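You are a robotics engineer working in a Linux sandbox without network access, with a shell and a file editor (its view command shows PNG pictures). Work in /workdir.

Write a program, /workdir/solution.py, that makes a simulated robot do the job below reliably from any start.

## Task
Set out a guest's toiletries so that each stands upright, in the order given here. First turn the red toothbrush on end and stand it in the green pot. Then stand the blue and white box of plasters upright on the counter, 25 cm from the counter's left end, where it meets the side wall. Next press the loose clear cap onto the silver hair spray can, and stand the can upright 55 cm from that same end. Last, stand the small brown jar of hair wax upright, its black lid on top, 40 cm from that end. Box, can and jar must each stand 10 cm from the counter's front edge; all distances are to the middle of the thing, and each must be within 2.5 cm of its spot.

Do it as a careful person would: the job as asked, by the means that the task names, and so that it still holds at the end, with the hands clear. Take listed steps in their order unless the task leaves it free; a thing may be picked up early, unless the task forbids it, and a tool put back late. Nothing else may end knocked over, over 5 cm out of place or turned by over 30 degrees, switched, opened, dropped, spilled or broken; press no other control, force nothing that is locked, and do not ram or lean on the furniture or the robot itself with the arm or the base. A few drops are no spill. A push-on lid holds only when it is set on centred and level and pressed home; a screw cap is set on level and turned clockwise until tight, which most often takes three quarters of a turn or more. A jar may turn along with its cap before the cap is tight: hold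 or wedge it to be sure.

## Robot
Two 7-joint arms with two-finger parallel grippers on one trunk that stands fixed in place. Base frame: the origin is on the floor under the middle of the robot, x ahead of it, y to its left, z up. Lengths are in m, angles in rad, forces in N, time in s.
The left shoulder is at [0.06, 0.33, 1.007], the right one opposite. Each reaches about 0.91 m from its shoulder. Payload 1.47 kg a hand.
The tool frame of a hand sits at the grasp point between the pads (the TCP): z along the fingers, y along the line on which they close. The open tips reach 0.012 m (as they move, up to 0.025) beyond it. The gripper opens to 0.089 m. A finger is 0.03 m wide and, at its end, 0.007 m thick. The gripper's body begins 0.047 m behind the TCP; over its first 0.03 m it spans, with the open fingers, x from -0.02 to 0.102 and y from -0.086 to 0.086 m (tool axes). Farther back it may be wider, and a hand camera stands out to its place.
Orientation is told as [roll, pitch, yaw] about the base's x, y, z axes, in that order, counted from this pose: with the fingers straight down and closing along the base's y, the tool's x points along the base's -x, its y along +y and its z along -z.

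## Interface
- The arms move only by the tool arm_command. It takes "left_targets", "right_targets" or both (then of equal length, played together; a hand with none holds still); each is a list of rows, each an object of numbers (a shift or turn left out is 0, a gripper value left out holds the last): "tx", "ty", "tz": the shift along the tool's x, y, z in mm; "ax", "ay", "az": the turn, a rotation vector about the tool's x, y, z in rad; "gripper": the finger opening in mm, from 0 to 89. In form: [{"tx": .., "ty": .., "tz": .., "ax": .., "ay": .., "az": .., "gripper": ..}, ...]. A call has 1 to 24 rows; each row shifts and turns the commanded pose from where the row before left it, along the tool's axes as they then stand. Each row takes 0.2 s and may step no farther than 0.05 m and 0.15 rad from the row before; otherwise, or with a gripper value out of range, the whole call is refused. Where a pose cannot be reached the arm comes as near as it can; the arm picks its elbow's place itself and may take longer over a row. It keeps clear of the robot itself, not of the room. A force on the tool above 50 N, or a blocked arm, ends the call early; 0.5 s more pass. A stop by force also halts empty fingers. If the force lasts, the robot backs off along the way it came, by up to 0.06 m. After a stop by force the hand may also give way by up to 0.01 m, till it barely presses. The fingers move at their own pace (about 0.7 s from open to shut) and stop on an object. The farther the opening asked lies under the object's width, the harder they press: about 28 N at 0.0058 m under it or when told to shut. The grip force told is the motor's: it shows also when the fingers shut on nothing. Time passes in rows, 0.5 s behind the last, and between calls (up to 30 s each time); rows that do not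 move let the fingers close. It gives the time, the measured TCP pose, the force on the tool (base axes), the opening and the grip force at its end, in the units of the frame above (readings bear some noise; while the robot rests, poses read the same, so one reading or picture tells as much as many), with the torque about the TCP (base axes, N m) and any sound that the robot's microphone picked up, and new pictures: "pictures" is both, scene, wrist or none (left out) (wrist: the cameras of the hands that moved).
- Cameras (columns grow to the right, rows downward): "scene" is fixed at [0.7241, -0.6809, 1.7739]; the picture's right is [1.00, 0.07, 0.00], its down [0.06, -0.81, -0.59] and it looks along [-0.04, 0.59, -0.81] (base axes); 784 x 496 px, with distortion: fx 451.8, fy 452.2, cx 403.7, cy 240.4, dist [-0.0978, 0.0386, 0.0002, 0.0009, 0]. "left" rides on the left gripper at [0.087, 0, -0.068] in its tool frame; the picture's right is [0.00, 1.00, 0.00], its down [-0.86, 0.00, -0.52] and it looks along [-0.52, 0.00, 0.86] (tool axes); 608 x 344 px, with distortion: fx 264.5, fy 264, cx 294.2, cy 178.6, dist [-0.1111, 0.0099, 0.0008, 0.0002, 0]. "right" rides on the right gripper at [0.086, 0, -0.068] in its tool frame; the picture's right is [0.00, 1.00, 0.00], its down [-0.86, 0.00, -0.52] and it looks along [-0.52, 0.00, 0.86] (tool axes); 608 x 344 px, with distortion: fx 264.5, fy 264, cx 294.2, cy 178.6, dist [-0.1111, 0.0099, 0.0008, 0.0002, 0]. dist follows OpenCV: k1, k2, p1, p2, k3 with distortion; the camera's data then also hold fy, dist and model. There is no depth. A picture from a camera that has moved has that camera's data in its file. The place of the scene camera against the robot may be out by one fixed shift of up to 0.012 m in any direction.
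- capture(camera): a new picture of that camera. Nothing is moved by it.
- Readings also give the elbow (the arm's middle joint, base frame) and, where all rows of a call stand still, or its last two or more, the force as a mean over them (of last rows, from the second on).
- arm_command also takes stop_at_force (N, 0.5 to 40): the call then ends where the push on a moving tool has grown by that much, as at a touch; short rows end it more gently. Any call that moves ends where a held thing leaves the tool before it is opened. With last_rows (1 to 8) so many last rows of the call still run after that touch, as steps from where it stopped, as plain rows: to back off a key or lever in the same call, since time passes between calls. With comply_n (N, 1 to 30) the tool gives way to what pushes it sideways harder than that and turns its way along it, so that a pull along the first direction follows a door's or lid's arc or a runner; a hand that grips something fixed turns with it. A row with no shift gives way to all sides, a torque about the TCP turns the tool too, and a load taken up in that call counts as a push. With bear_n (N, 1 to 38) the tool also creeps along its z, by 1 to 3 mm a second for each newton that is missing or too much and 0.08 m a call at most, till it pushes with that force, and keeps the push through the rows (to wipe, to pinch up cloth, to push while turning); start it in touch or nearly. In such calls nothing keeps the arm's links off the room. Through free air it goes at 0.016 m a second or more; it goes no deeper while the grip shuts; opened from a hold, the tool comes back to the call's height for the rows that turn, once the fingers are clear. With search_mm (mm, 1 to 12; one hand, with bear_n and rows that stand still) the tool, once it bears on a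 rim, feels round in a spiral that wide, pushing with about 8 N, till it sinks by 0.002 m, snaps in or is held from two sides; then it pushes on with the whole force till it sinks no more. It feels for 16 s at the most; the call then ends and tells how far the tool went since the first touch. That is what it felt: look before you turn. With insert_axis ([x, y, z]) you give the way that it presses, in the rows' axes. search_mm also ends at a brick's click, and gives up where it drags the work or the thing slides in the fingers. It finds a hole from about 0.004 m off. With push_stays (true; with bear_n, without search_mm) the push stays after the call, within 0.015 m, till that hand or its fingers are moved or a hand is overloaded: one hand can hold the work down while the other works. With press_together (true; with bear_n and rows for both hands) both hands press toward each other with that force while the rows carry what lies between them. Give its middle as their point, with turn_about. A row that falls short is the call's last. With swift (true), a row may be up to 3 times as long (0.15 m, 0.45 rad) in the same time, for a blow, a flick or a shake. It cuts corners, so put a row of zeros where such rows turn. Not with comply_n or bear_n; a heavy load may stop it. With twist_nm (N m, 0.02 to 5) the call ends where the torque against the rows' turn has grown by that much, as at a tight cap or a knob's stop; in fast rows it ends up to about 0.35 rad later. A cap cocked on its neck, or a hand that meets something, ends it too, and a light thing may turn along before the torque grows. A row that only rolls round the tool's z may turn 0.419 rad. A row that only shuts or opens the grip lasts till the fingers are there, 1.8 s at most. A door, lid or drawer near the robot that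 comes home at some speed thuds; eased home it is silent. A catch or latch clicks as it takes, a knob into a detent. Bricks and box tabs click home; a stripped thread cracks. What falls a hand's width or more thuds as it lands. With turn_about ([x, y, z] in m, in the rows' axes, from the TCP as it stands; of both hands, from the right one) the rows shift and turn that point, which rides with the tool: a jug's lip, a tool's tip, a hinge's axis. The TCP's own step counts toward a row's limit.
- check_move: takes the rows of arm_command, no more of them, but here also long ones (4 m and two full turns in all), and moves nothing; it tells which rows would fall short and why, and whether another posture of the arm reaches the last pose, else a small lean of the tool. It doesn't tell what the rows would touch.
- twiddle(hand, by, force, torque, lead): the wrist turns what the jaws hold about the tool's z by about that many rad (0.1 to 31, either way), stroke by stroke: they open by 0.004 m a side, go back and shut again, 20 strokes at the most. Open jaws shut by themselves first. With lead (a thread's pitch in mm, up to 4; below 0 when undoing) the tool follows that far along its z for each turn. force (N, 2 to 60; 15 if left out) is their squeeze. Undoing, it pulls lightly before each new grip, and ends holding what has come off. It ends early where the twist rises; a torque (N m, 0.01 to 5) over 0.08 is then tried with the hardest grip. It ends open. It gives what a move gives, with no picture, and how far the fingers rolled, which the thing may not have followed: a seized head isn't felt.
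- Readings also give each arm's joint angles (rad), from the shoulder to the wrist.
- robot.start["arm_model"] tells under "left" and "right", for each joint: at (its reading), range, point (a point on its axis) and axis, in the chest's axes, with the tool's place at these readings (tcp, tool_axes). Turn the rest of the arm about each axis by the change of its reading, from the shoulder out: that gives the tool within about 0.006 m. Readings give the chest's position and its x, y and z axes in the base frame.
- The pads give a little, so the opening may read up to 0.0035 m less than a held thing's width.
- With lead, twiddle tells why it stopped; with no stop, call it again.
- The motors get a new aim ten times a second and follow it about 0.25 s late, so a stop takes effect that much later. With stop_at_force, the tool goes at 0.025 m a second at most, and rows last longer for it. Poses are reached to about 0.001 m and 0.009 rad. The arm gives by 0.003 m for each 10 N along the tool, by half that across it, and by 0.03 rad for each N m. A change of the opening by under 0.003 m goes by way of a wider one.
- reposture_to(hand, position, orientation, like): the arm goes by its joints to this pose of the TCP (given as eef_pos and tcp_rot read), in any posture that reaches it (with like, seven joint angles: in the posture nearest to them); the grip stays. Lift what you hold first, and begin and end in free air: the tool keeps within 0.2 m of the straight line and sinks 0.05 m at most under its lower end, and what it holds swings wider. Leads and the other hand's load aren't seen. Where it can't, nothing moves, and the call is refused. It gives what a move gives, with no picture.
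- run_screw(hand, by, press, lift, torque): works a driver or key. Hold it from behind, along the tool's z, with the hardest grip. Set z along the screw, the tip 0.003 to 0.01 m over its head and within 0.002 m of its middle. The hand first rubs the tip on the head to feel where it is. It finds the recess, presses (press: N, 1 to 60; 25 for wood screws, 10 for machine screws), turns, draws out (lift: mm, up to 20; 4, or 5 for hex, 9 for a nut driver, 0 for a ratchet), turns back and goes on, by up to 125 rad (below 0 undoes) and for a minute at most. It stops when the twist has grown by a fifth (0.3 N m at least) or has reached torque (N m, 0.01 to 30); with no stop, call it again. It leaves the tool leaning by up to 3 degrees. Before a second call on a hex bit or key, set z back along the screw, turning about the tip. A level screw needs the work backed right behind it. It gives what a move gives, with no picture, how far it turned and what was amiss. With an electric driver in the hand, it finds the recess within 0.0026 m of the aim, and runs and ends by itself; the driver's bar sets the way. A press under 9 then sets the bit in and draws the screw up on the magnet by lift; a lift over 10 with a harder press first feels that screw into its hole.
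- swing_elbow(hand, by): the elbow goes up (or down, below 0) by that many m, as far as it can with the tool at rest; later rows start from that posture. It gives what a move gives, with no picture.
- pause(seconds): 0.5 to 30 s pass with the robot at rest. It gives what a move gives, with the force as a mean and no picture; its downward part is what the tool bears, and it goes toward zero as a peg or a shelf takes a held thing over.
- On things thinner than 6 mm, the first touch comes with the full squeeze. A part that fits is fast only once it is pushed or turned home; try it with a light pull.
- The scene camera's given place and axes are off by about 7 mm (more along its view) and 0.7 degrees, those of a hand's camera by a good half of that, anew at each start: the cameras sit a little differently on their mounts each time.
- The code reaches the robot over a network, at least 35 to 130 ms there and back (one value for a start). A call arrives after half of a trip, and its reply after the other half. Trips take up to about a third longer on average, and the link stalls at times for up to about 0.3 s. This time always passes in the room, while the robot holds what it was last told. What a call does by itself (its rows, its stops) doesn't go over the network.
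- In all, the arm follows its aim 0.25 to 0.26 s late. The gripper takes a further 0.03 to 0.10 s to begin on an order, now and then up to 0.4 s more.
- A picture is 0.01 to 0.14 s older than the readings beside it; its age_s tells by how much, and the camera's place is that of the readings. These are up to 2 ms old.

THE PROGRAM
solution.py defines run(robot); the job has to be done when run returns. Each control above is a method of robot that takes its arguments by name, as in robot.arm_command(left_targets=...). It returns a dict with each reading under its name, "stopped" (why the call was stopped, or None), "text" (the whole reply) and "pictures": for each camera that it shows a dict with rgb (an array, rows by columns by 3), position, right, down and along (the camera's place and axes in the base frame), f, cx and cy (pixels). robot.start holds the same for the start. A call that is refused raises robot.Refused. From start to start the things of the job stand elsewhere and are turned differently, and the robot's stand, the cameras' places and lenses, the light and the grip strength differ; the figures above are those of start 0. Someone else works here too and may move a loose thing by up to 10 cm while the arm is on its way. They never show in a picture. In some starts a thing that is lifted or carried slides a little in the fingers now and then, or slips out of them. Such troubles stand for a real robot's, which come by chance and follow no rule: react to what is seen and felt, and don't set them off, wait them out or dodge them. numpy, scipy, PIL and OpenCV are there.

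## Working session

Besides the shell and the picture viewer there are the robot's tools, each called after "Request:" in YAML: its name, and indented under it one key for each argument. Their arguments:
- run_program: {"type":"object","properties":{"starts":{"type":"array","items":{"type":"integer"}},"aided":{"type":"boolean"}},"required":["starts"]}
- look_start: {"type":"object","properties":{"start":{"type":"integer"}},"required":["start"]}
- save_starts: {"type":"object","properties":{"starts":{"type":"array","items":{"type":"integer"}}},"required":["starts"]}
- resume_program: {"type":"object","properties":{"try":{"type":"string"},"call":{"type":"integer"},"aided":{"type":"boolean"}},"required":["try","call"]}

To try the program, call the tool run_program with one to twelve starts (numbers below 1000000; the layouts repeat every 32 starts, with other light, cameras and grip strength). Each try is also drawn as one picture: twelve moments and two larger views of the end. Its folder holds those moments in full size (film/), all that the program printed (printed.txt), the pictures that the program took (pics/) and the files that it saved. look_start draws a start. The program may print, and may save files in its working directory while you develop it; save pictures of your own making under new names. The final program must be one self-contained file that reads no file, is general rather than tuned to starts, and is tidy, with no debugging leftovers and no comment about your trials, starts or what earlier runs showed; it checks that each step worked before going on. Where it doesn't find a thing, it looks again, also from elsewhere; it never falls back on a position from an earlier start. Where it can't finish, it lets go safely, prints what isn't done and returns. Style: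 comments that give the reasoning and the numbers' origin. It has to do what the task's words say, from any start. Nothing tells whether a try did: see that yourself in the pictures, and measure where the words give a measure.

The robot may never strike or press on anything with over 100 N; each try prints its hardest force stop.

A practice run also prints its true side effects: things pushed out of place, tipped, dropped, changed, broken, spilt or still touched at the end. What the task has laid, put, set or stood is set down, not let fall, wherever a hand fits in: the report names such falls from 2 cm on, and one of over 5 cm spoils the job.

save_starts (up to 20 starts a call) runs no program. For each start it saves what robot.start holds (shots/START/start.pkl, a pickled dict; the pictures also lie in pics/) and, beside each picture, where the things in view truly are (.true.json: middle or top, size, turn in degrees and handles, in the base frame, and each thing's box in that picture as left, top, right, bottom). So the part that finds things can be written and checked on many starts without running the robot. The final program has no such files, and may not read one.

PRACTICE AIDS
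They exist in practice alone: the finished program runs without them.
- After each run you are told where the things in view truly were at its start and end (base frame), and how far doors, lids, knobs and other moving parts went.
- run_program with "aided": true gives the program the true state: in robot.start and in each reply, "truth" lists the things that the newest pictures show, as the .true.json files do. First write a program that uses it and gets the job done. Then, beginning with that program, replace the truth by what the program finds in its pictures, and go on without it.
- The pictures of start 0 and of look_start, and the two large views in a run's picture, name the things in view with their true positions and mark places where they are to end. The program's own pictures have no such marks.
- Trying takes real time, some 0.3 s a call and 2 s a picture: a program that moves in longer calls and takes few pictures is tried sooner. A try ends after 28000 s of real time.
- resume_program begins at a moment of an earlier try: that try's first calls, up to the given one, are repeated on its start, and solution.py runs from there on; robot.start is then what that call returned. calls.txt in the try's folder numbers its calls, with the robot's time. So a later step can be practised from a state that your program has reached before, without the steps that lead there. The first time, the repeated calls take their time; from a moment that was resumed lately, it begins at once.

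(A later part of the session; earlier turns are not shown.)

Request:
run_program:
  starts: [112,113,114,115,116,117,118,119,120,121,122,123]
  aided: true

```text
start 112: the program ran to its end; ended at 228 s after 134 calls; force stops 0; side effects: none; picture: runs/033_start112/film.png
truly, at the start (base frame, m): toothbrush middle [0.443, -0.217, 0.824], turned -6.0 degrees; toothbrush pot top [0.52, -0.324, 0.822], turned 155.0 degrees; box of plasters middle [0.492, 0.426, 0.868], turned -40.0 degrees; short counter top [0.715, 0.22, 0.816], turned -90.0 degrees; hair spray can middle [0.41, -0.013, 0.91], turned -156.0 degrees; hair wax tin middle [0.53, 0.13, 0.85], turned -90.0 degrees; spray button middle [0.41, -0.013, 1.013], slid to -0.0 (shut 0.0, open 0.003); wax tin lid middle [0.53, 0.13, 0.88], turned -90.0 degrees; toothbrush pot middle [0.52, -0.324, 0.866], turned 155.0 degrees; hair spray cap middle [0.53, 0.23, 0.846], turned -90.0 degrees
truly, at the end (base frame, m): toothbrush middle [0.533, -0.302, 0.916], turned 59.0 degrees; toothbrush pot top [0.52, -0.324, 0.822], turned 155.0 degrees; box of plasters middle [0.429, 0.285, 0.868], turned -90.0 degrees; short counter top [0.715, 0.22, 0.816], turned -90.0 degrees; hair spray can middle [0.426, -0.016, 0.91], turned -156.0 degrees; hair wax tin middle [0.429, 0.135, 0.85], turned -89.0 degrees; spray button middle [0.426, -0.016, 1.013], slid to -0.0 (shut 0.0, open 0.003); hair spray cap middle [0.426, -0.016, 0.997], turned -178.0 degrees; wax tin lid middle [0.429, 0.135, 0.88], turned -89.0 degrees; toothbrush pot middle [0.52, -0.324, 0.866], turned 155.0 degrees; nail brush middle [0.68, 0.13, 0.833], turned -5.0 degrees; sponge middle [0.68, 0.02, 0.832]
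truly, parts that move: spray button slides from 0 (shut) to 3 (open) mm: -0 at the start, -0 to -0 on the way, -0 at the end; left cupboard door turns from 0 (shut) to 95 (open) degrees: 0 at the start, 0 to 0 on the way, 0 at the end; soap pump slides from 0 (shut) to 15 (open) mm: -0 at the start, -0 to -0 on the way, -0 at the end; drain stopper slides from 0 (shut) to 11 (open) mm: -0 at the start, -0 to -0 on the way, -0 at the end; top towel drawer slides from 0 (shut) to 400 (open) mm: 0 at the start, 0 to 0 on the way, 0 at the end; second towel drawer slides from 0 (shut) to 400 (open) mm: 0 at the start, 0 to 0 on the way, 0 at the end
Starting anew, as the brush has moved.
Done: the toothbrush stands in the pot, and box, capped can and jar stand on their spots.

start 113: the program ran to its end; ended at 251 s after 127 calls; force stops 0; side effects: none; picture: runs/033_start113/film.png
truly, at the start (base frame, m): toothbrush middle [0.47, -0.318, 0.824], turned -175.0 degrees; toothbrush pot top [0.553, -0.206, 0.822], turned 160.0 degrees; box of plasters middle [0.498, 0.451, 0.868], turned -40.0 degrees; short counter top [0.765, 0.22, 0.816], turned -90.0 degrees; hair spray can middle [0.632, 0.013, 0.91], turned 93.0 degrees; hair wax tin middle [0.58, 0.13, 0.85], turned -90.0 degrees; spray button middle [0.632, 0.013, 1.013], slid to -0.0 (shut 0.0, open 0.003); wax tin lid middle [0.58, 0.13, 0.88], turned -90.0 degrees; hair spray cap middle [0.58, 0.23, 0.846], turned -90.0 degrees; toothbrush pot middle [0.553, -0.206, 0.866], turned 160.0 degrees
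truly, at the end (base frame, m): toothbrush middle [0.546, -0.181, 0.915], turned 107.0 degrees; toothbrush pot top [0.553, -0.206, 0.822], turned 160.0 degrees; box of plasters middle [0.48, 0.279, 0.868], turned -90.0 degrees; short counter top [0.765, 0.22, 0.816], turned -90.0 degrees; hair spray can middle [0.481, -0.02, 0.91], turned 94.0 degrees; hair wax tin middle [0.48, 0.131, 0.85], turned -90.0 degrees; spray button middle [0.481, -0.02, 1.013], slid to -0.0 (shut 0.0, open 0.003); hair spray cap middle [0.481, -0.02, 0.997], turned -74.0 degrees; wax tin lid middle [0.48, 0.131, 0.88], turned -90.0 degrees; nail brush middle [0.73, 0.13, 0.833], turned -5.0 degrees; sponge middle [0.73, 0.02, 0.832]
truly, parts that move: spray button slides from 0 (shut) to 3 (open) mm: -0 at the start, -0 to -0 on the way, -0 at the end; left cupboard door turns from 0 (shut) to 95 (open) degrees: 0 at the start, 0 to 0 on the way, 0 at the end; soap pump slides from 0 (shut) to 15 (open) mm: -0 at the start, -0 to -0 on the way, -0 at the end; top towel drawer slides from 0 (shut) to 400 (open) mm: 0 at the start, 0 to 0 on the way, 0 at the end; second towel drawer slides from 0 (shut) to 400 (open) mm: 0 at the start, 0 to 0 on the way, 0 at the end; spray bottle trigger turns from 0 (shut) to 20 (open) degrees: -0 at the start, -0 to -0 on the way, -0 at the end
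Done: the toothbrush stands in the pot, and box, capped can and jar stand on their spots.

start 114: the program ran to its end; ended at 215 s after 120 calls; force stops 0; side effects: none; picture: runs/033_start114/film.png
truly, at the start (base frame, m): toothbrush middle [0.573, -0.249, 0.824], turned -148.0 degrees; toothbrush pot top [0.609, -0.096, 0.822], turned -145.0 degrees; box of plasters middle [0.551, 0.391, 0.868], turned -40.0 degrees; short counter top [0.815, 0.27, 0.816], turned -90.0 degrees; hair spray can middle [0.452, 0.028, 0.91], turned -80.0 degrees; hair wax tin middle [0.63, 0.18, 0.85], turned -90.0 degrees; spray button middle [0.452, 0.028, 1.013], slid to -0.0 (shut 0.0, open 0.003); wax tin lid middle [0.63, 0.18, 0.88], turned -90.0 degrees; toothbrush pot middle [0.609, -0.096, 0.866], turned -145.0 degrees
truly, at the end (base frame, m): toothbrush middle [0.622, -0.074, 0.915], turned 59.0 degrees; toothbrush pot top [0.609, -0.096, 0.822], turned -145.0 degrees; box of plasters middle [0.528, 0.337, 0.868], turned -90.0 degrees; short counter top [0.815, 0.27, 0.816], turned -90.0 degrees; hair spray can middle [0.53, 0.037, 0.91], turned -79.0 degrees; hair wax tin middle [0.53, 0.185, 0.85], turned -75.0 degrees; spray button middle [0.53, 0.037, 1.013], slid to -0.0 (shut 0.0, open 0.003); hair spray cap middle [0.53, 0.037, 0.997], turned -90.0 degrees; wax tin lid middle [0.53, 0.185, 0.88], turned -75.0 degrees; nail brush middle [0.78, 0.18, 0.833], turned -5.0 degrees; toothbrush pot middle [0.609, -0.096, 0.866], turned -145.0 degrees; sponge middle [0.78, 0.07, 0.832]
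truly, parts that move: spray button slides from 0 (shut) to 3 (open) mm: -0 at the start, -0 to -0 on the way, -0 at the end; left cupboard door turns from 0 (shut) to 95 (open) degrees: 0 at the start, 0 to 0 on the way, 0 at the end; soap pump slides from 0 (shut) to 15 (open) mm: -0 at the start, -0 to -0 on the way, -0 at the end; top towel drawer slides from 0 (shut) to 400 (open) mm: 0 at the start, 0 to 0 on the way, 0 at the end; second towel drawer slides from 0 (shut) to 400 (open) mm: 0 at the start, 0 to 0 on the way, 0 at the end
Done: the toothbrush stands in the pot, and box, capped can and jar stand on their spots.

start 115: the program ran to its end; ended at 234 s after 128 calls; force stops 0; side effects: none; picture: runs/033_start115/film.png
truly, at the start (base frame, m): toothbrush middle [0.533, -0.362, 0.824], turned 119.0 degrees; toothbrush pot top [0.595, -0.191, 0.822], turned -157.0 degrees; box of plasters middle [0.54, 0.501, 0.868], turned -40.0 degrees; short counter top [0.765, 0.27, 0.816], turned -90.0 degrees; hair spray can middle [0.527, 0.082, 0.91], turned 70.0 degrees; hair wax tin middle [0.58, 0.18, 0.85], turned -90.0 degrees; spray button middle [0.527, 0.082, 1.013], slid to -0.0 (shut 0.0, open 0.003); wax tin lid middle [0.58, 0.18, 0.88], turned -90.0 degrees; toothbrush pot middle [0.595, -0.191, 0.866], turned -157.0 degrees; hair spray cap middle [0.58, 0.28, 0.846], turned -90.0 degrees; sponge middle [0.73, 0.07, 0.832]
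truly, at the end (base frame, m): toothbrush middle [0.608, -0.169, 0.915], turned 59.0 degrees; toothbrush pot top [0.595, -0.191, 0.822], turned -157.0 degrees; box of plasters middle [0.477, 0.333, 0.868], turned -90.0 degrees; short counter top [0.765, 0.27, 0.816], turned -90.0 degrees; hair spray can middle [0.476, 0.032, 0.91], turned 70.0 degrees; hair wax tin middle [0.478, 0.184, 0.85], turned -89.0 degrees; spray button middle [0.476, 0.032, 1.013], slid to -0.0 (shut 0.0, open 0.003); hair spray cap middle [0.476, 0.032, 0.997], turned 16.0 degrees; wax tin lid middle [0.478, 0.184, 0.88], turned -89.0 degrees; nail brush middle [0.73, 0.18, 0.833], turned -5.0 degrees; sponge middle [0.73, 0.07, 0.832]
truly, parts that move: spray button slides from 0 (shut) to 3 (open) mm: -0 at the start, -0 to -0 on the way, -0 at the end; drain stopper slides from 0 (shut) to 11 (open) mm: -0 at the start, -0 to -0 on the way, -0 at the end; left cupboard door turns from 0 (shut) to 95 (open) degrees: 0 at the start, 0 to 0 on the way, 0 at the end; soap pump slides from 0 (shut) to 15 (open) mm: -0 at the start, -0 to -0 on the way, -0 at the end; top towel drawer slides from 0 (shut) to 400 (open) mm: 0 at the start, 0 to 0 on the way, 0 at the end; second towel drawer slides from 0 (shut) to 400 (open) mm: 0 at the start, 0 to 0 on the way, 0 at the end
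Done: the toothbrush stands in the pot, and box, capped can and jar stand on their spots.

start 116: the program ran to its end; ended at 219 s after 130 calls; force stops 0; side effects: none; picture: runs/033_start116/film.png
truly, at the start (base frame, m): toothbrush middle [0.474, -0.263, 0.824], turned 114.0 degrees; toothbrush pot top [0.601, -0.283, 0.822], turned 57.0 degrees; box of plasters middle [0.416, 0.337, 0.868], turned -40.0 degrees; short counter top [0.765, 0.22, 0.816], turned -90.0 degrees; hair spray can middle [0.432, -0.004, 0.91], turned -139.0 degrees; hair wax tin middle [0.58, 0.13, 0.85], turned -90.0 degrees; spray button middle [0.432, -0.004, 1.013], slid to -0.0 (shut 0.0, open 0.003); wax tin lid middle [0.58, 0.13, 0.88], turned -90.0 degrees; hair spray cap middle [0.58, 0.23, 0.846], turned -90.0 degrees; toothbrush pot middle [0.601, -0.283, 0.866], turned 57.0 degrees
truly, at the end (base frame, m): toothbrush middle [0.623, -0.27, 0.915], turned 30.0 degrees; toothbrush pot top [0.601, -0.283, 0.822], turned 57.0 degrees; box of plasters middle [0.479, 0.286, 0.868], turned -90.0 degrees; short counter top [0.765, 0.22, 0.816], turned -90.0 degrees; hair spray can middle [0.477, -0.017, 0.91], turned -139.0 degrees; hair wax tin middle [0.478, 0.131, 0.85], turned -105.0 degrees; spray button middle [0.477, -0.017, 1.013], slid to -0.0 (shut 0.0, open 0.003); hair spray cap middle [0.477, -0.017, 0.997], turned -60.0 degrees; wax tin lid middle [0.478, 0.131, 0.88], turned -105.0 degrees; nail brush middle [0.73, 0.13, 0.833], turned -5.0 degrees; sponge middle [0.73, 0.02, 0.832]
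truly, parts that move: spray button slides from 0 (shut) to 3 (open) mm: -0 at the start, -0 to -0 on the way, -0 at the end; left cupboard door turns from 0 (shut) to 95 (open) degrees: 0 at the start, 0 to 0 on the way, 0 at the end; soap pump slides from 0 (shut) to 15 (open) mm: -0 at the start, -0 to -0 on the way, -0 at the end; drain stopper slides from 0 (shut) to 11 (open) mm: -0 at the start, -0 to -0 on the way, -0 at the end; top towel drawer slides from 0 (shut) to 400 (open) mm: 0 at the start, 0 to 0 on the way, 0 at the end; second towel drawer slides from 0 (shut) to 400 (open) mm: 0 at the start, 0 to 0 on the way, 0 at the end
Starting anew, as the brush has moved.
Done: the toothbrush stands in the pot, and box, capped can and jar stand on their spots.

start 117: the program ran to its end; ended at 239 s after 129 calls; force stops 0; side effects: none; picture: runs/033_start117/film.png
truly, at the start (base frame, m): toothbrush middle [0.442, -0.184, 0.824], turned -65.0 degrees; toothbrush pot top [0.568, -0.051, 0.822], turned 175.0 degrees; box of plasters middle [0.504, 0.253, 0.868], turned -40.0 degrees; short counter top [0.765, 0.27, 0.816], turned -90.0 degrees; hair spray can middle [0.51, 0.033, 0.91], turned -167.0 degrees; hair wax tin middle [0.58, 0.18, 0.85], turned -90.0 degrees; spray button middle [0.51, 0.033, 1.013], slid to -0.0 (shut 0.0, open 0.003); wax tin lid middle [0.58, 0.18, 0.88], turned -90.0 degrees; toothbrush pot middle [0.568, -0.051, 0.866], turned 175.0 degrees
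truly, at the end (base frame, m): toothbrush middle [0.564, -0.025, 0.916], turned 105.0 degrees; toothbrush pot top [0.568, -0.051, 0.822], turned 175.0 degrees; box of plasters middle [0.475, 0.332, 0.868], turned -90.0 degrees; short counter top [0.765, 0.27, 0.816], turned -90.0 degrees; hair spray can middle [0.48, 0.034, 0.91], turned -137.0 degrees; hair wax tin middle [0.478, 0.184, 0.85], turned -90.0 degrees; spray button middle [0.48, 0.034, 1.013], slid to -0.0 (shut 0.0, open 0.003); hair spray cap middle [0.48, 0.034, 0.997], turned -75.0 degrees; wax tin lid middle [0.478, 0.184, 0.88], turned -90.0 degrees; toothbrush pot middle [0.568, -0.051, 0.866], turned 175.0 degrees; nail brush middle [0.73, 0.18, 0.833], turned -5.0 degrees; sponge middle [0.73, 0.07, 0.832]
truly, parts that move: spray button slides from 0 (shut) to 3 (open) mm: -0 at the start, -0 to -0 on the way, -0 at the end; left cupboard door turns from 0 (shut) to 95 (open) degrees: 0 at the start, 0 to 0 on the way, 0 at the end; soap pump slides from 0 (shut) to 15 (open) mm: -0 at the start, -0 to -0 on the way, -0 at the end; top towel drawer slides from 0 (shut) to 400 (open) mm: 0 at the start, 0 to 0 on the way, 0 at the end; second towel drawer slides from 0 (shut) to 400 (open) mm: 0 at the start, 0 to 0 on the way, 0 at the end
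Done: the toothbrush stands in the pot, and box, capped can and jar stand on their spots.

start 118: the program ran to its end; ended at 243 s after 126 calls; force stops 0; side effects: none; picture: runs/033_start118/film.png
truly, at the start (base frame, m): toothbrush middle [0.467, -0.377, 0.824], turned 78.0 degrees; toothbrush pot top [0.564, -0.278, 0.822], turned 101.0 degrees; box of plasters middle [0.527, 0.397, 0.868], turned -40.0 degrees; short counter top [0.715, 0.22, 0.816], turned -90.0 degrees; hair spray can middle [0.433, -0.054, 0.91], turned 82.0 degrees; hair wax tin middle [0.53, 0.13, 0.85], turned -90.0 degrees; spray button middle [0.433, -0.054, 1.013], slid to -0.0 (shut 0.0, open 0.003); wax tin lid middle [0.53, 0.13, 0.88], turned -90.0 degrees; toothbrush pot middle [0.564, -0.278, 0.866], turned 101.0 degrees; hair spray cap middle [0.53, 0.23, 0.846], turned -90.0 degrees
truly, at the end (base frame, m): toothbrush middle [0.571, -0.253, 0.916], turned 77.0 degrees; toothbrush pot top [0.564, -0.278, 0.822], turned 101.0 degrees; box of plasters middle [0.43, 0.286, 0.868], turned -90.0 degrees; short counter top [0.715, 0.22, 0.816], turned -90.0 degrees; hair spray can middle [0.429, -0.018, 0.91], turned 82.0 degrees; hair wax tin middle [0.431, 0.132, 0.85], turned -90.0 degrees; spray button middle [0.429, -0.018, 1.013], slid to -0.0 (shut 0.0, open 0.003); hair spray cap middle [0.429, -0.018, 0.997], turned -179.0 degrees; wax tin lid middle [0.431, 0.132, 0.88], turned -90.0 degrees; nail brush middle [0.68, 0.13, 0.833], turned -5.0 degrees; sponge middle [0.68, 0.02, 0.832]; toothbrush pot middle [0.564, -0.278, 0.866], turned 101.0 degrees
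truly, parts that move: spray button slides from 0 (shut) to 3 (open) mm: -0 at the start, -0 to -0 on the way, -0 at the end; left cupboard door turns from 0 (shut) to 95 (open) degrees: 0 at the start, 0 to 0 on the way, 0 at the end; drain stopper slides from 0 (shut) to 11 (open) mm: -0 at the start, -0 to -0 on the way, -0 at the end; soap pump slides from 0 (shut) to 15 (open) mm: -0 at the start, -0 to -0 on the way, -0 at the end; top towel drawer slides from 0 (shut) to 400 (open) mm: 0 at the start, 0 to 0 on the way, 0 at the end; second towel drawer slides from 0 (shut) to 400 (open) mm: 0 at the start, 0 to 0 on the way, 0 at the end
Done: the toothbrush stands in the pot, and box, capped can and jar stand on their spots.

start 119: the program ran to its end; ended at 232 s after 129 calls; force stops 0; side effects: none; picture: runs/033_start119/film.png
truly, at the start (base frame, m): toothbrush middle [0.331, -0.076, 0.824], turned 107.0 degrees; toothbrush pot top [0.498, -0.16, 0.822], turned -79.0 degrees; box of plasters middle [0.579, 0.479, 0.868], turned -40.0 degrees; short counter top [0.665, 0.22, 0.816], turned -90.0 degrees; hair spray can middle [0.396, 0.142, 0.91], turned -107.0 degrees; hair wax tin middle [0.48, 0.13, 0.85], turned -90.0 degrees; spray button middle [0.396, 0.142, 1.013], slid to -0.0 (shut 0.0, open 0.003); wax tin lid middle [0.48, 0.13, 0.88], turned -90.0 degrees; toothbrush pot middle [0.498, -0.16, 0.866], turned -79.0 degrees; hair spray cap middle [0.48, 0.23, 0.846], turned -90.0 degrees
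truly, at the end (base frame, m): toothbrush middle [0.51, -0.138, 0.915], turned 61.0 degrees; box of plasters middle [0.379, 0.281, 0.868], turned 90.0 degrees; short counter top [0.665, 0.22, 0.816], turned -90.0 degrees; hair spray can middle [0.38, -0.017, 0.91], turned -122.0 degrees; hair wax tin middle [0.38, 0.132, 0.85], turned -90.0 degrees; spray button middle [0.38, -0.017, 1.013], slid to -0.0 (shut 0.0, open 0.003); hair spray cap middle [0.38, -0.017, 0.997], turned -105.0 degrees; wax tin lid middle [0.38, 0.132, 0.88], turned -90.0 degrees; nail brush middle [0.63, 0.13, 0.833], turned -5.0 degrees; sponge middle [0.63, 0.02, 0.832]; toothbrush pot middle [0.498, -0.16, 0.866], turned -79.0 degrees
truly, parts that move: spray button slides from 0 (shut) to 3 (open) mm: -0 at the start, -0 to -0 on the way, -0 at the end; top towel drawer slides from 0 (shut) to 400 (open) mm: 0 at the start, 0 to 0 on the way, 0 at the end; soap pump slides from 0 (shut) to 15 (open) mm: -0 at the start, -0 to -0 on the way, -0 at the end; shower gel bottle flip lid turns from 0 (shut) to 150 (open) degrees: -0 at the start, -0 to -0 on the way, -0 at the end; conditioner bottle flip lid turns from 0 (shut) to 150 (open) degrees: -0 at the start, -0 to -0 on the way, -0 at the end
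Done: the toothbrush stands in the pot, and box, capped can and jar stand on their spots.
['missing cap']

start 120: the program ran to its end; ended at 278 s after 154 calls; force stops 0; side effects: none; picture: runs/033_start120/film.png
truly, at the start (base frame, m): toothbrush middle [0.422, -0.329, 0.824], turned -86.0 degrees; toothbrush pot top [0.585, -0.424, 0.822], turned 99.0 degrees; box of plasters middle [0.692, 0.487, 0.868], turned -40.0 degrees; short counter top [0.765, 0.22, 0.816], turned -90.0 degrees; hair spray can middle [0.508, -0.02, 0.91], turned -130.0 degrees; hair wax tin middle [0.58, 0.13, 0.85], turned -90.0 degrees; spray button middle [0.508, -0.02, 1.013], slid to -0.0 (shut 0.0, open 0.003); wax tin lid middle [0.58, 0.13, 0.88], turned -90.0 degrees; hair spray cap middle [0.58, 0.23, 0.846], turned -90.0 degrees
truly, at the end (base frame, m): toothbrush middle [0.592, -0.449, 0.916], turned -76.0 degrees; toothbrush pot top [0.585, -0.424, 0.822], turned 99.0 degrees; box of plasters middle [0.477, 0.28, 0.868], turned -90.0 degrees; short counter top [0.765, 0.22, 0.816], turned -90.0 degrees; hair spray can middle [0.481, -0.019, 0.91], turned -130.0 degrees; hair wax tin middle [0.479, 0.131, 0.85], turned -90.0 degrees; spray button middle [0.481, -0.019, 1.013], slid to -0.0 (shut 0.0, open 0.003); hair spray cap middle [0.481, -0.019, 0.997], turned -179.0 degrees; wax tin lid middle [0.479, 0.131, 0.88], turned -90.0 degrees; nail brush middle [0.73, 0.13, 0.833], turned -5.0 degrees; toothbrush pot middle [0.585, -0.424, 0.866], turned 99.0 degrees; sponge middle [0.73, 0.02, 0.832]
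truly, parts that move: spray button slides from 0 (shut) to 3 (open) mm: -0 at the start, -0 to -0 on the way, -0 at the end; left cupboard door turns from 0 (shut) to 95 (open) degrees: 0 at the start, 0 to 0 on the way, 0 at the end; soap pump slides from 0 (shut) to 15 (open) mm: -0 at the start, -0 to -0 on the way, -0 at the end; drain stopper slides from 0 (shut) to 11 (open) mm: -0 at the start, -0 to -0 on the way, -0 at the end; shower gel bottle flip lid turns from 0 (shut) to 150 (open) degrees: -0 at the start, -0 to -0 on the way, -0 at the end; conditioner bottle flip lid turns from 0 (shut) to 150 (open) degrees: -0 at the start, -0 to -0 on the way, -0 at the end; cream cleaner flip lid turns from 0 (shut) to 150 (open) degrees: -0 at the start, -0 to -0 on the way, -0 at the end; top towel drawer slides from 0 (shut) to 400 (open) mm: 0 at the start, 0 to 0 on the way, 0 at the end
Starting anew, as the hand met something on its way down to the box.
Starting anew, as the hand met something on its way down to the box.
Done: the toothbrush stands in the pot, and box, capped can and jar stand on their spots.
['missing box', 'missing box']

start 121: the program ran to its end; ended at 229 s after 123 calls; force stops 0; side effects: none; picture: runs/033_start121/film.png
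truly, at the start (base frame, m): toothbrush middle [0.405, -0.147, 0.824], turned 91.0 degrees; toothbrush pot top [0.409, -0.368, 0.822], turned 78.0 degrees; box of plasters middle [0.414, 0.21, 0.868], turned -40.0 degrees; short counter top [0.715, 0.22, 0.816], turned -90.0 degrees; hair spray can middle [0.575, -0.067, 0.91], turned -10.0 degrees; hair wax tin middle [0.53, 0.13, 0.85], turned -90.0 degrees; spray button middle [0.575, -0.067, 1.013], slid to -0.0 (shut 0.0, open 0.003); wax tin lid middle [0.53, 0.13, 0.88], turned -90.0 degrees; hair spray cap middle [0.53, 0.23, 0.846], turned -90.0 degrees; toothbrush pot middle [0.409, -0.368, 0.866], turned 78.0 degrees
truly, at the end (base frame, m): toothbrush middle [0.411, -0.394, 0.916], turned -89.0 degrees; toothbrush pot top [0.409, -0.368, 0.822], turned 78.0 degrees; box of plasters middle [0.432, 0.285, 0.868], turned -90.0 degrees; short counter top [0.715, 0.22, 0.816], turned -90.0 degrees; hair spray can middle [0.428, -0.016, 0.91], turned 35.0 degrees; hair wax tin middle [0.43, 0.135, 0.85], turned -90.0 degrees; spray button middle [0.428, -0.016, 1.013], slid to -0.0 (shut 0.0, open 0.003); hair spray cap middle [0.428, -0.016, 0.997], turned 150.0 degrees; wax tin lid middle [0.43, 0.135, 0.88], turned -90.0 degrees; toothbrush pot middle [0.409, -0.368, 0.866], turned 78.0 degrees; nail brush middle [0.68, 0.13, 0.833], turned -5.0 degrees; sponge middle [0.68, 0.02, 0.832]
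truly, parts that move: spray button slides from 0 (shut) to 3 (open) mm: -0 at the start, -0 to -0 on the way, -0 at the end; left cupboard door turns from 0 (shut) to 95 (open) degrees: 0 at the start, 0 to 0 on the way, 0 at the end; top towel drawer slides from 0 (shut) to 400 (open) mm: 0 at the start, 0 to 0 on the way, 0 at the end; second towel drawer slides from 0 (shut) to 400 (open) mm: 0 at the start, 0 to 0 on the way, 0 at the end; soap pump slides from 0 (shut) to 15 (open) mm: -0 at the start, -0 to -0 on the way, -0 at the end
Done: the toothbrush stands in the pot, and box, capped can and jar stand on their spots.

start 122: the program ran to its end; ended at 236 s after 124 calls; force stops 0; side effects: none; picture: runs/033_start122/film.png
truly, at the start (base frame, m): toothbrush middle [0.535, -0.418, 0.824], turned 94.0 degrees; toothbrush pot top [0.391, -0.282, 0.822], turned 89.0 degrees; box of plasters middle [0.357, 0.392, 0.868], turned -40.0 degrees; short counter top [0.715, 0.17, 0.816], turned -90.0 degrees; hair spray can middle [0.572, -0.106, 0.91], turned 5.0 degrees; hair wax tin middle [0.53, 0.08, 0.85], turned -90.0 degrees; spray button middle [0.572, -0.106, 1.013], slid to -0.0 (shut 0.0, open 0.003); wax tin lid middle [0.53, 0.08, 0.88], turned -90.0 degrees; hair spray cap middle [0.53, 0.18, 0.846], turned -90.0 degrees; toothbrush pot middle [0.391, -0.282, 0.866], turned 89.0 degrees; nail brush middle [0.68, 0.08, 0.833], turned -5.0 degrees
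truly, at the end (base frame, m): toothbrush middle [0.383, -0.258, 0.915], turned 108.0 degrees; toothbrush pot top [0.391, -0.282, 0.822], turned 89.0 degrees; box of plasters middle [0.428, 0.234, 0.868], turned -120.0 degrees; short counter top [0.715, 0.17, 0.816], turned -90.0 degrees; hair spray can middle [0.427, -0.065, 0.91], turned 65.0 degrees; hair wax tin middle [0.427, 0.084, 0.85], turned -90.0 degrees; spray button middle [0.427, -0.065, 1.013], slid to -0.0 (shut 0.0, open 0.003); hair spray cap middle [0.427, -0.065, 0.997], turned -165.0 degrees; wax tin lid middle [0.427, 0.084, 0.88], turned -90.0 degrees; toothbrush pot middle [0.391, -0.282, 0.866], turned 89.0 degrees; nail brush middle [0.68, 0.08, 0.833], turned -5.0 degrees; sponge middle [0.68, -0.03, 0.832]
truly, parts that move: spray button slides from 0 (shut) to 3 (open) mm: -0 at the start, -0 to -0 on the way, -0 at the end; soap pump slides from 0 (shut) to 15 (open) mm: -0 at the start, -0 to -0 on the way, -0 at the end; drain stopper slides from 0 (shut) to 11 (open) mm: -0 at the start, -0 to -0 on the way, -0 at the end; left cupboard door turns from 0 (shut) to 95 (open) degrees: 0 at the start, 0 to 0 on the way, 0 at the end; top towel drawer slides from 0 (shut) to 400 (open) mm: 0 at the start, 0 to 0 on the way, 0 at the end; second towel drawer slides from 0 (shut) to 400 (open) mm: 0 at the start, 0 to 0 on the way, 0 at the end
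Done: the toothbrush stands in the pot, and box, capped can and jar stand on their spots.

start 123: the program ran to its end; ended at 249 s after 128 calls; force stops 0; side effects: none; picture: runs/033_start123/film.png
truly, at the start (base frame, m): toothbrush middle [0.465, -0.421, 0.824], turned 63.0 degrees; box of plasters middle [0.551, 0.385, 0.868], turned -40.0 degrees; short counter top [0.765, 0.17, 0.816], turned -90.0 degrees; hair spray can middle [0.404, -0.105, 0.91], turned -34.0 degrees; hair wax tin middle [0.58, 0.08, 0.85], turned -90.0 degrees; spray button middle [0.404, -0.105, 1.013], slid to -0.0 (shut 0.0, open 0.003); wax tin lid middle [0.58, 0.08, 0.88], turned -90.0 degrees; hair spray cap middle [0.58, 0.18, 0.846], turned -90.0 degrees; toothbrush pot middle [0.453, -0.233, 0.866], turned -125.0 degrees
truly, at the end (base frame, m): toothbrush middle [0.46, -0.208, 0.916], turned 77.0 degrees; box of plasters middle [0.482, 0.23, 0.868], turned -90.0 degrees; short counter top [0.765, 0.17, 0.816], turned -90.0 degrees; hair spray can middle [0.477, -0.067, 0.91], turned -34.0 degrees; hair wax tin middle [0.48, 0.083, 0.85], turned -90.0 degrees; spray button middle [0.477, -0.067, 1.013], slid to -0.0 (shut 0.0, open 0.003); hair spray cap middle [0.477, -0.067, 0.997], turned -180.0 degrees; wax tin lid middle [0.48, 0.083, 0.88], turned -90.0 degrees; nail brush middle [0.73, 0.08, 0.833], turned -5.0 degrees; toothbrush pot middle [0.453, -0.233, 0.866], turned -125.0 degrees; sponge middle [0.73, -0.03, 0.832]
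truly, parts that move: spray button slides from 0 (shut) to 3 (open) mm: -0 at the start, -0 to -0 on the way, -0 at the end; left cupboard door turns from 0 (shut) to 95 (open) degrees: 0 at the start, 0 to 0 on the way, 0 at the end; top towel drawer slides from 0 (shut) to 400 (open) mm: 0 at the start, 0 to 0 on the way, 0 at the end; second towel drawer slides from 0 (shut) to 400 (open) mm: 0 at the start, 0 to 0 on the way, 0 at the end
Starting anew, as the left arm was stopped: stopped in row 4 (left hand): the arm was blocked.
Starting anew, as the left arm was stopped: stopped in row 4 (left hand): the arm was blocked.
Starting anew, as the left arm was stopped: stopped in row 2 (left hand): the arm was blocked.
Done: the toothbrush stands in the pot, and box, capped can and jar stand on their spots.
```

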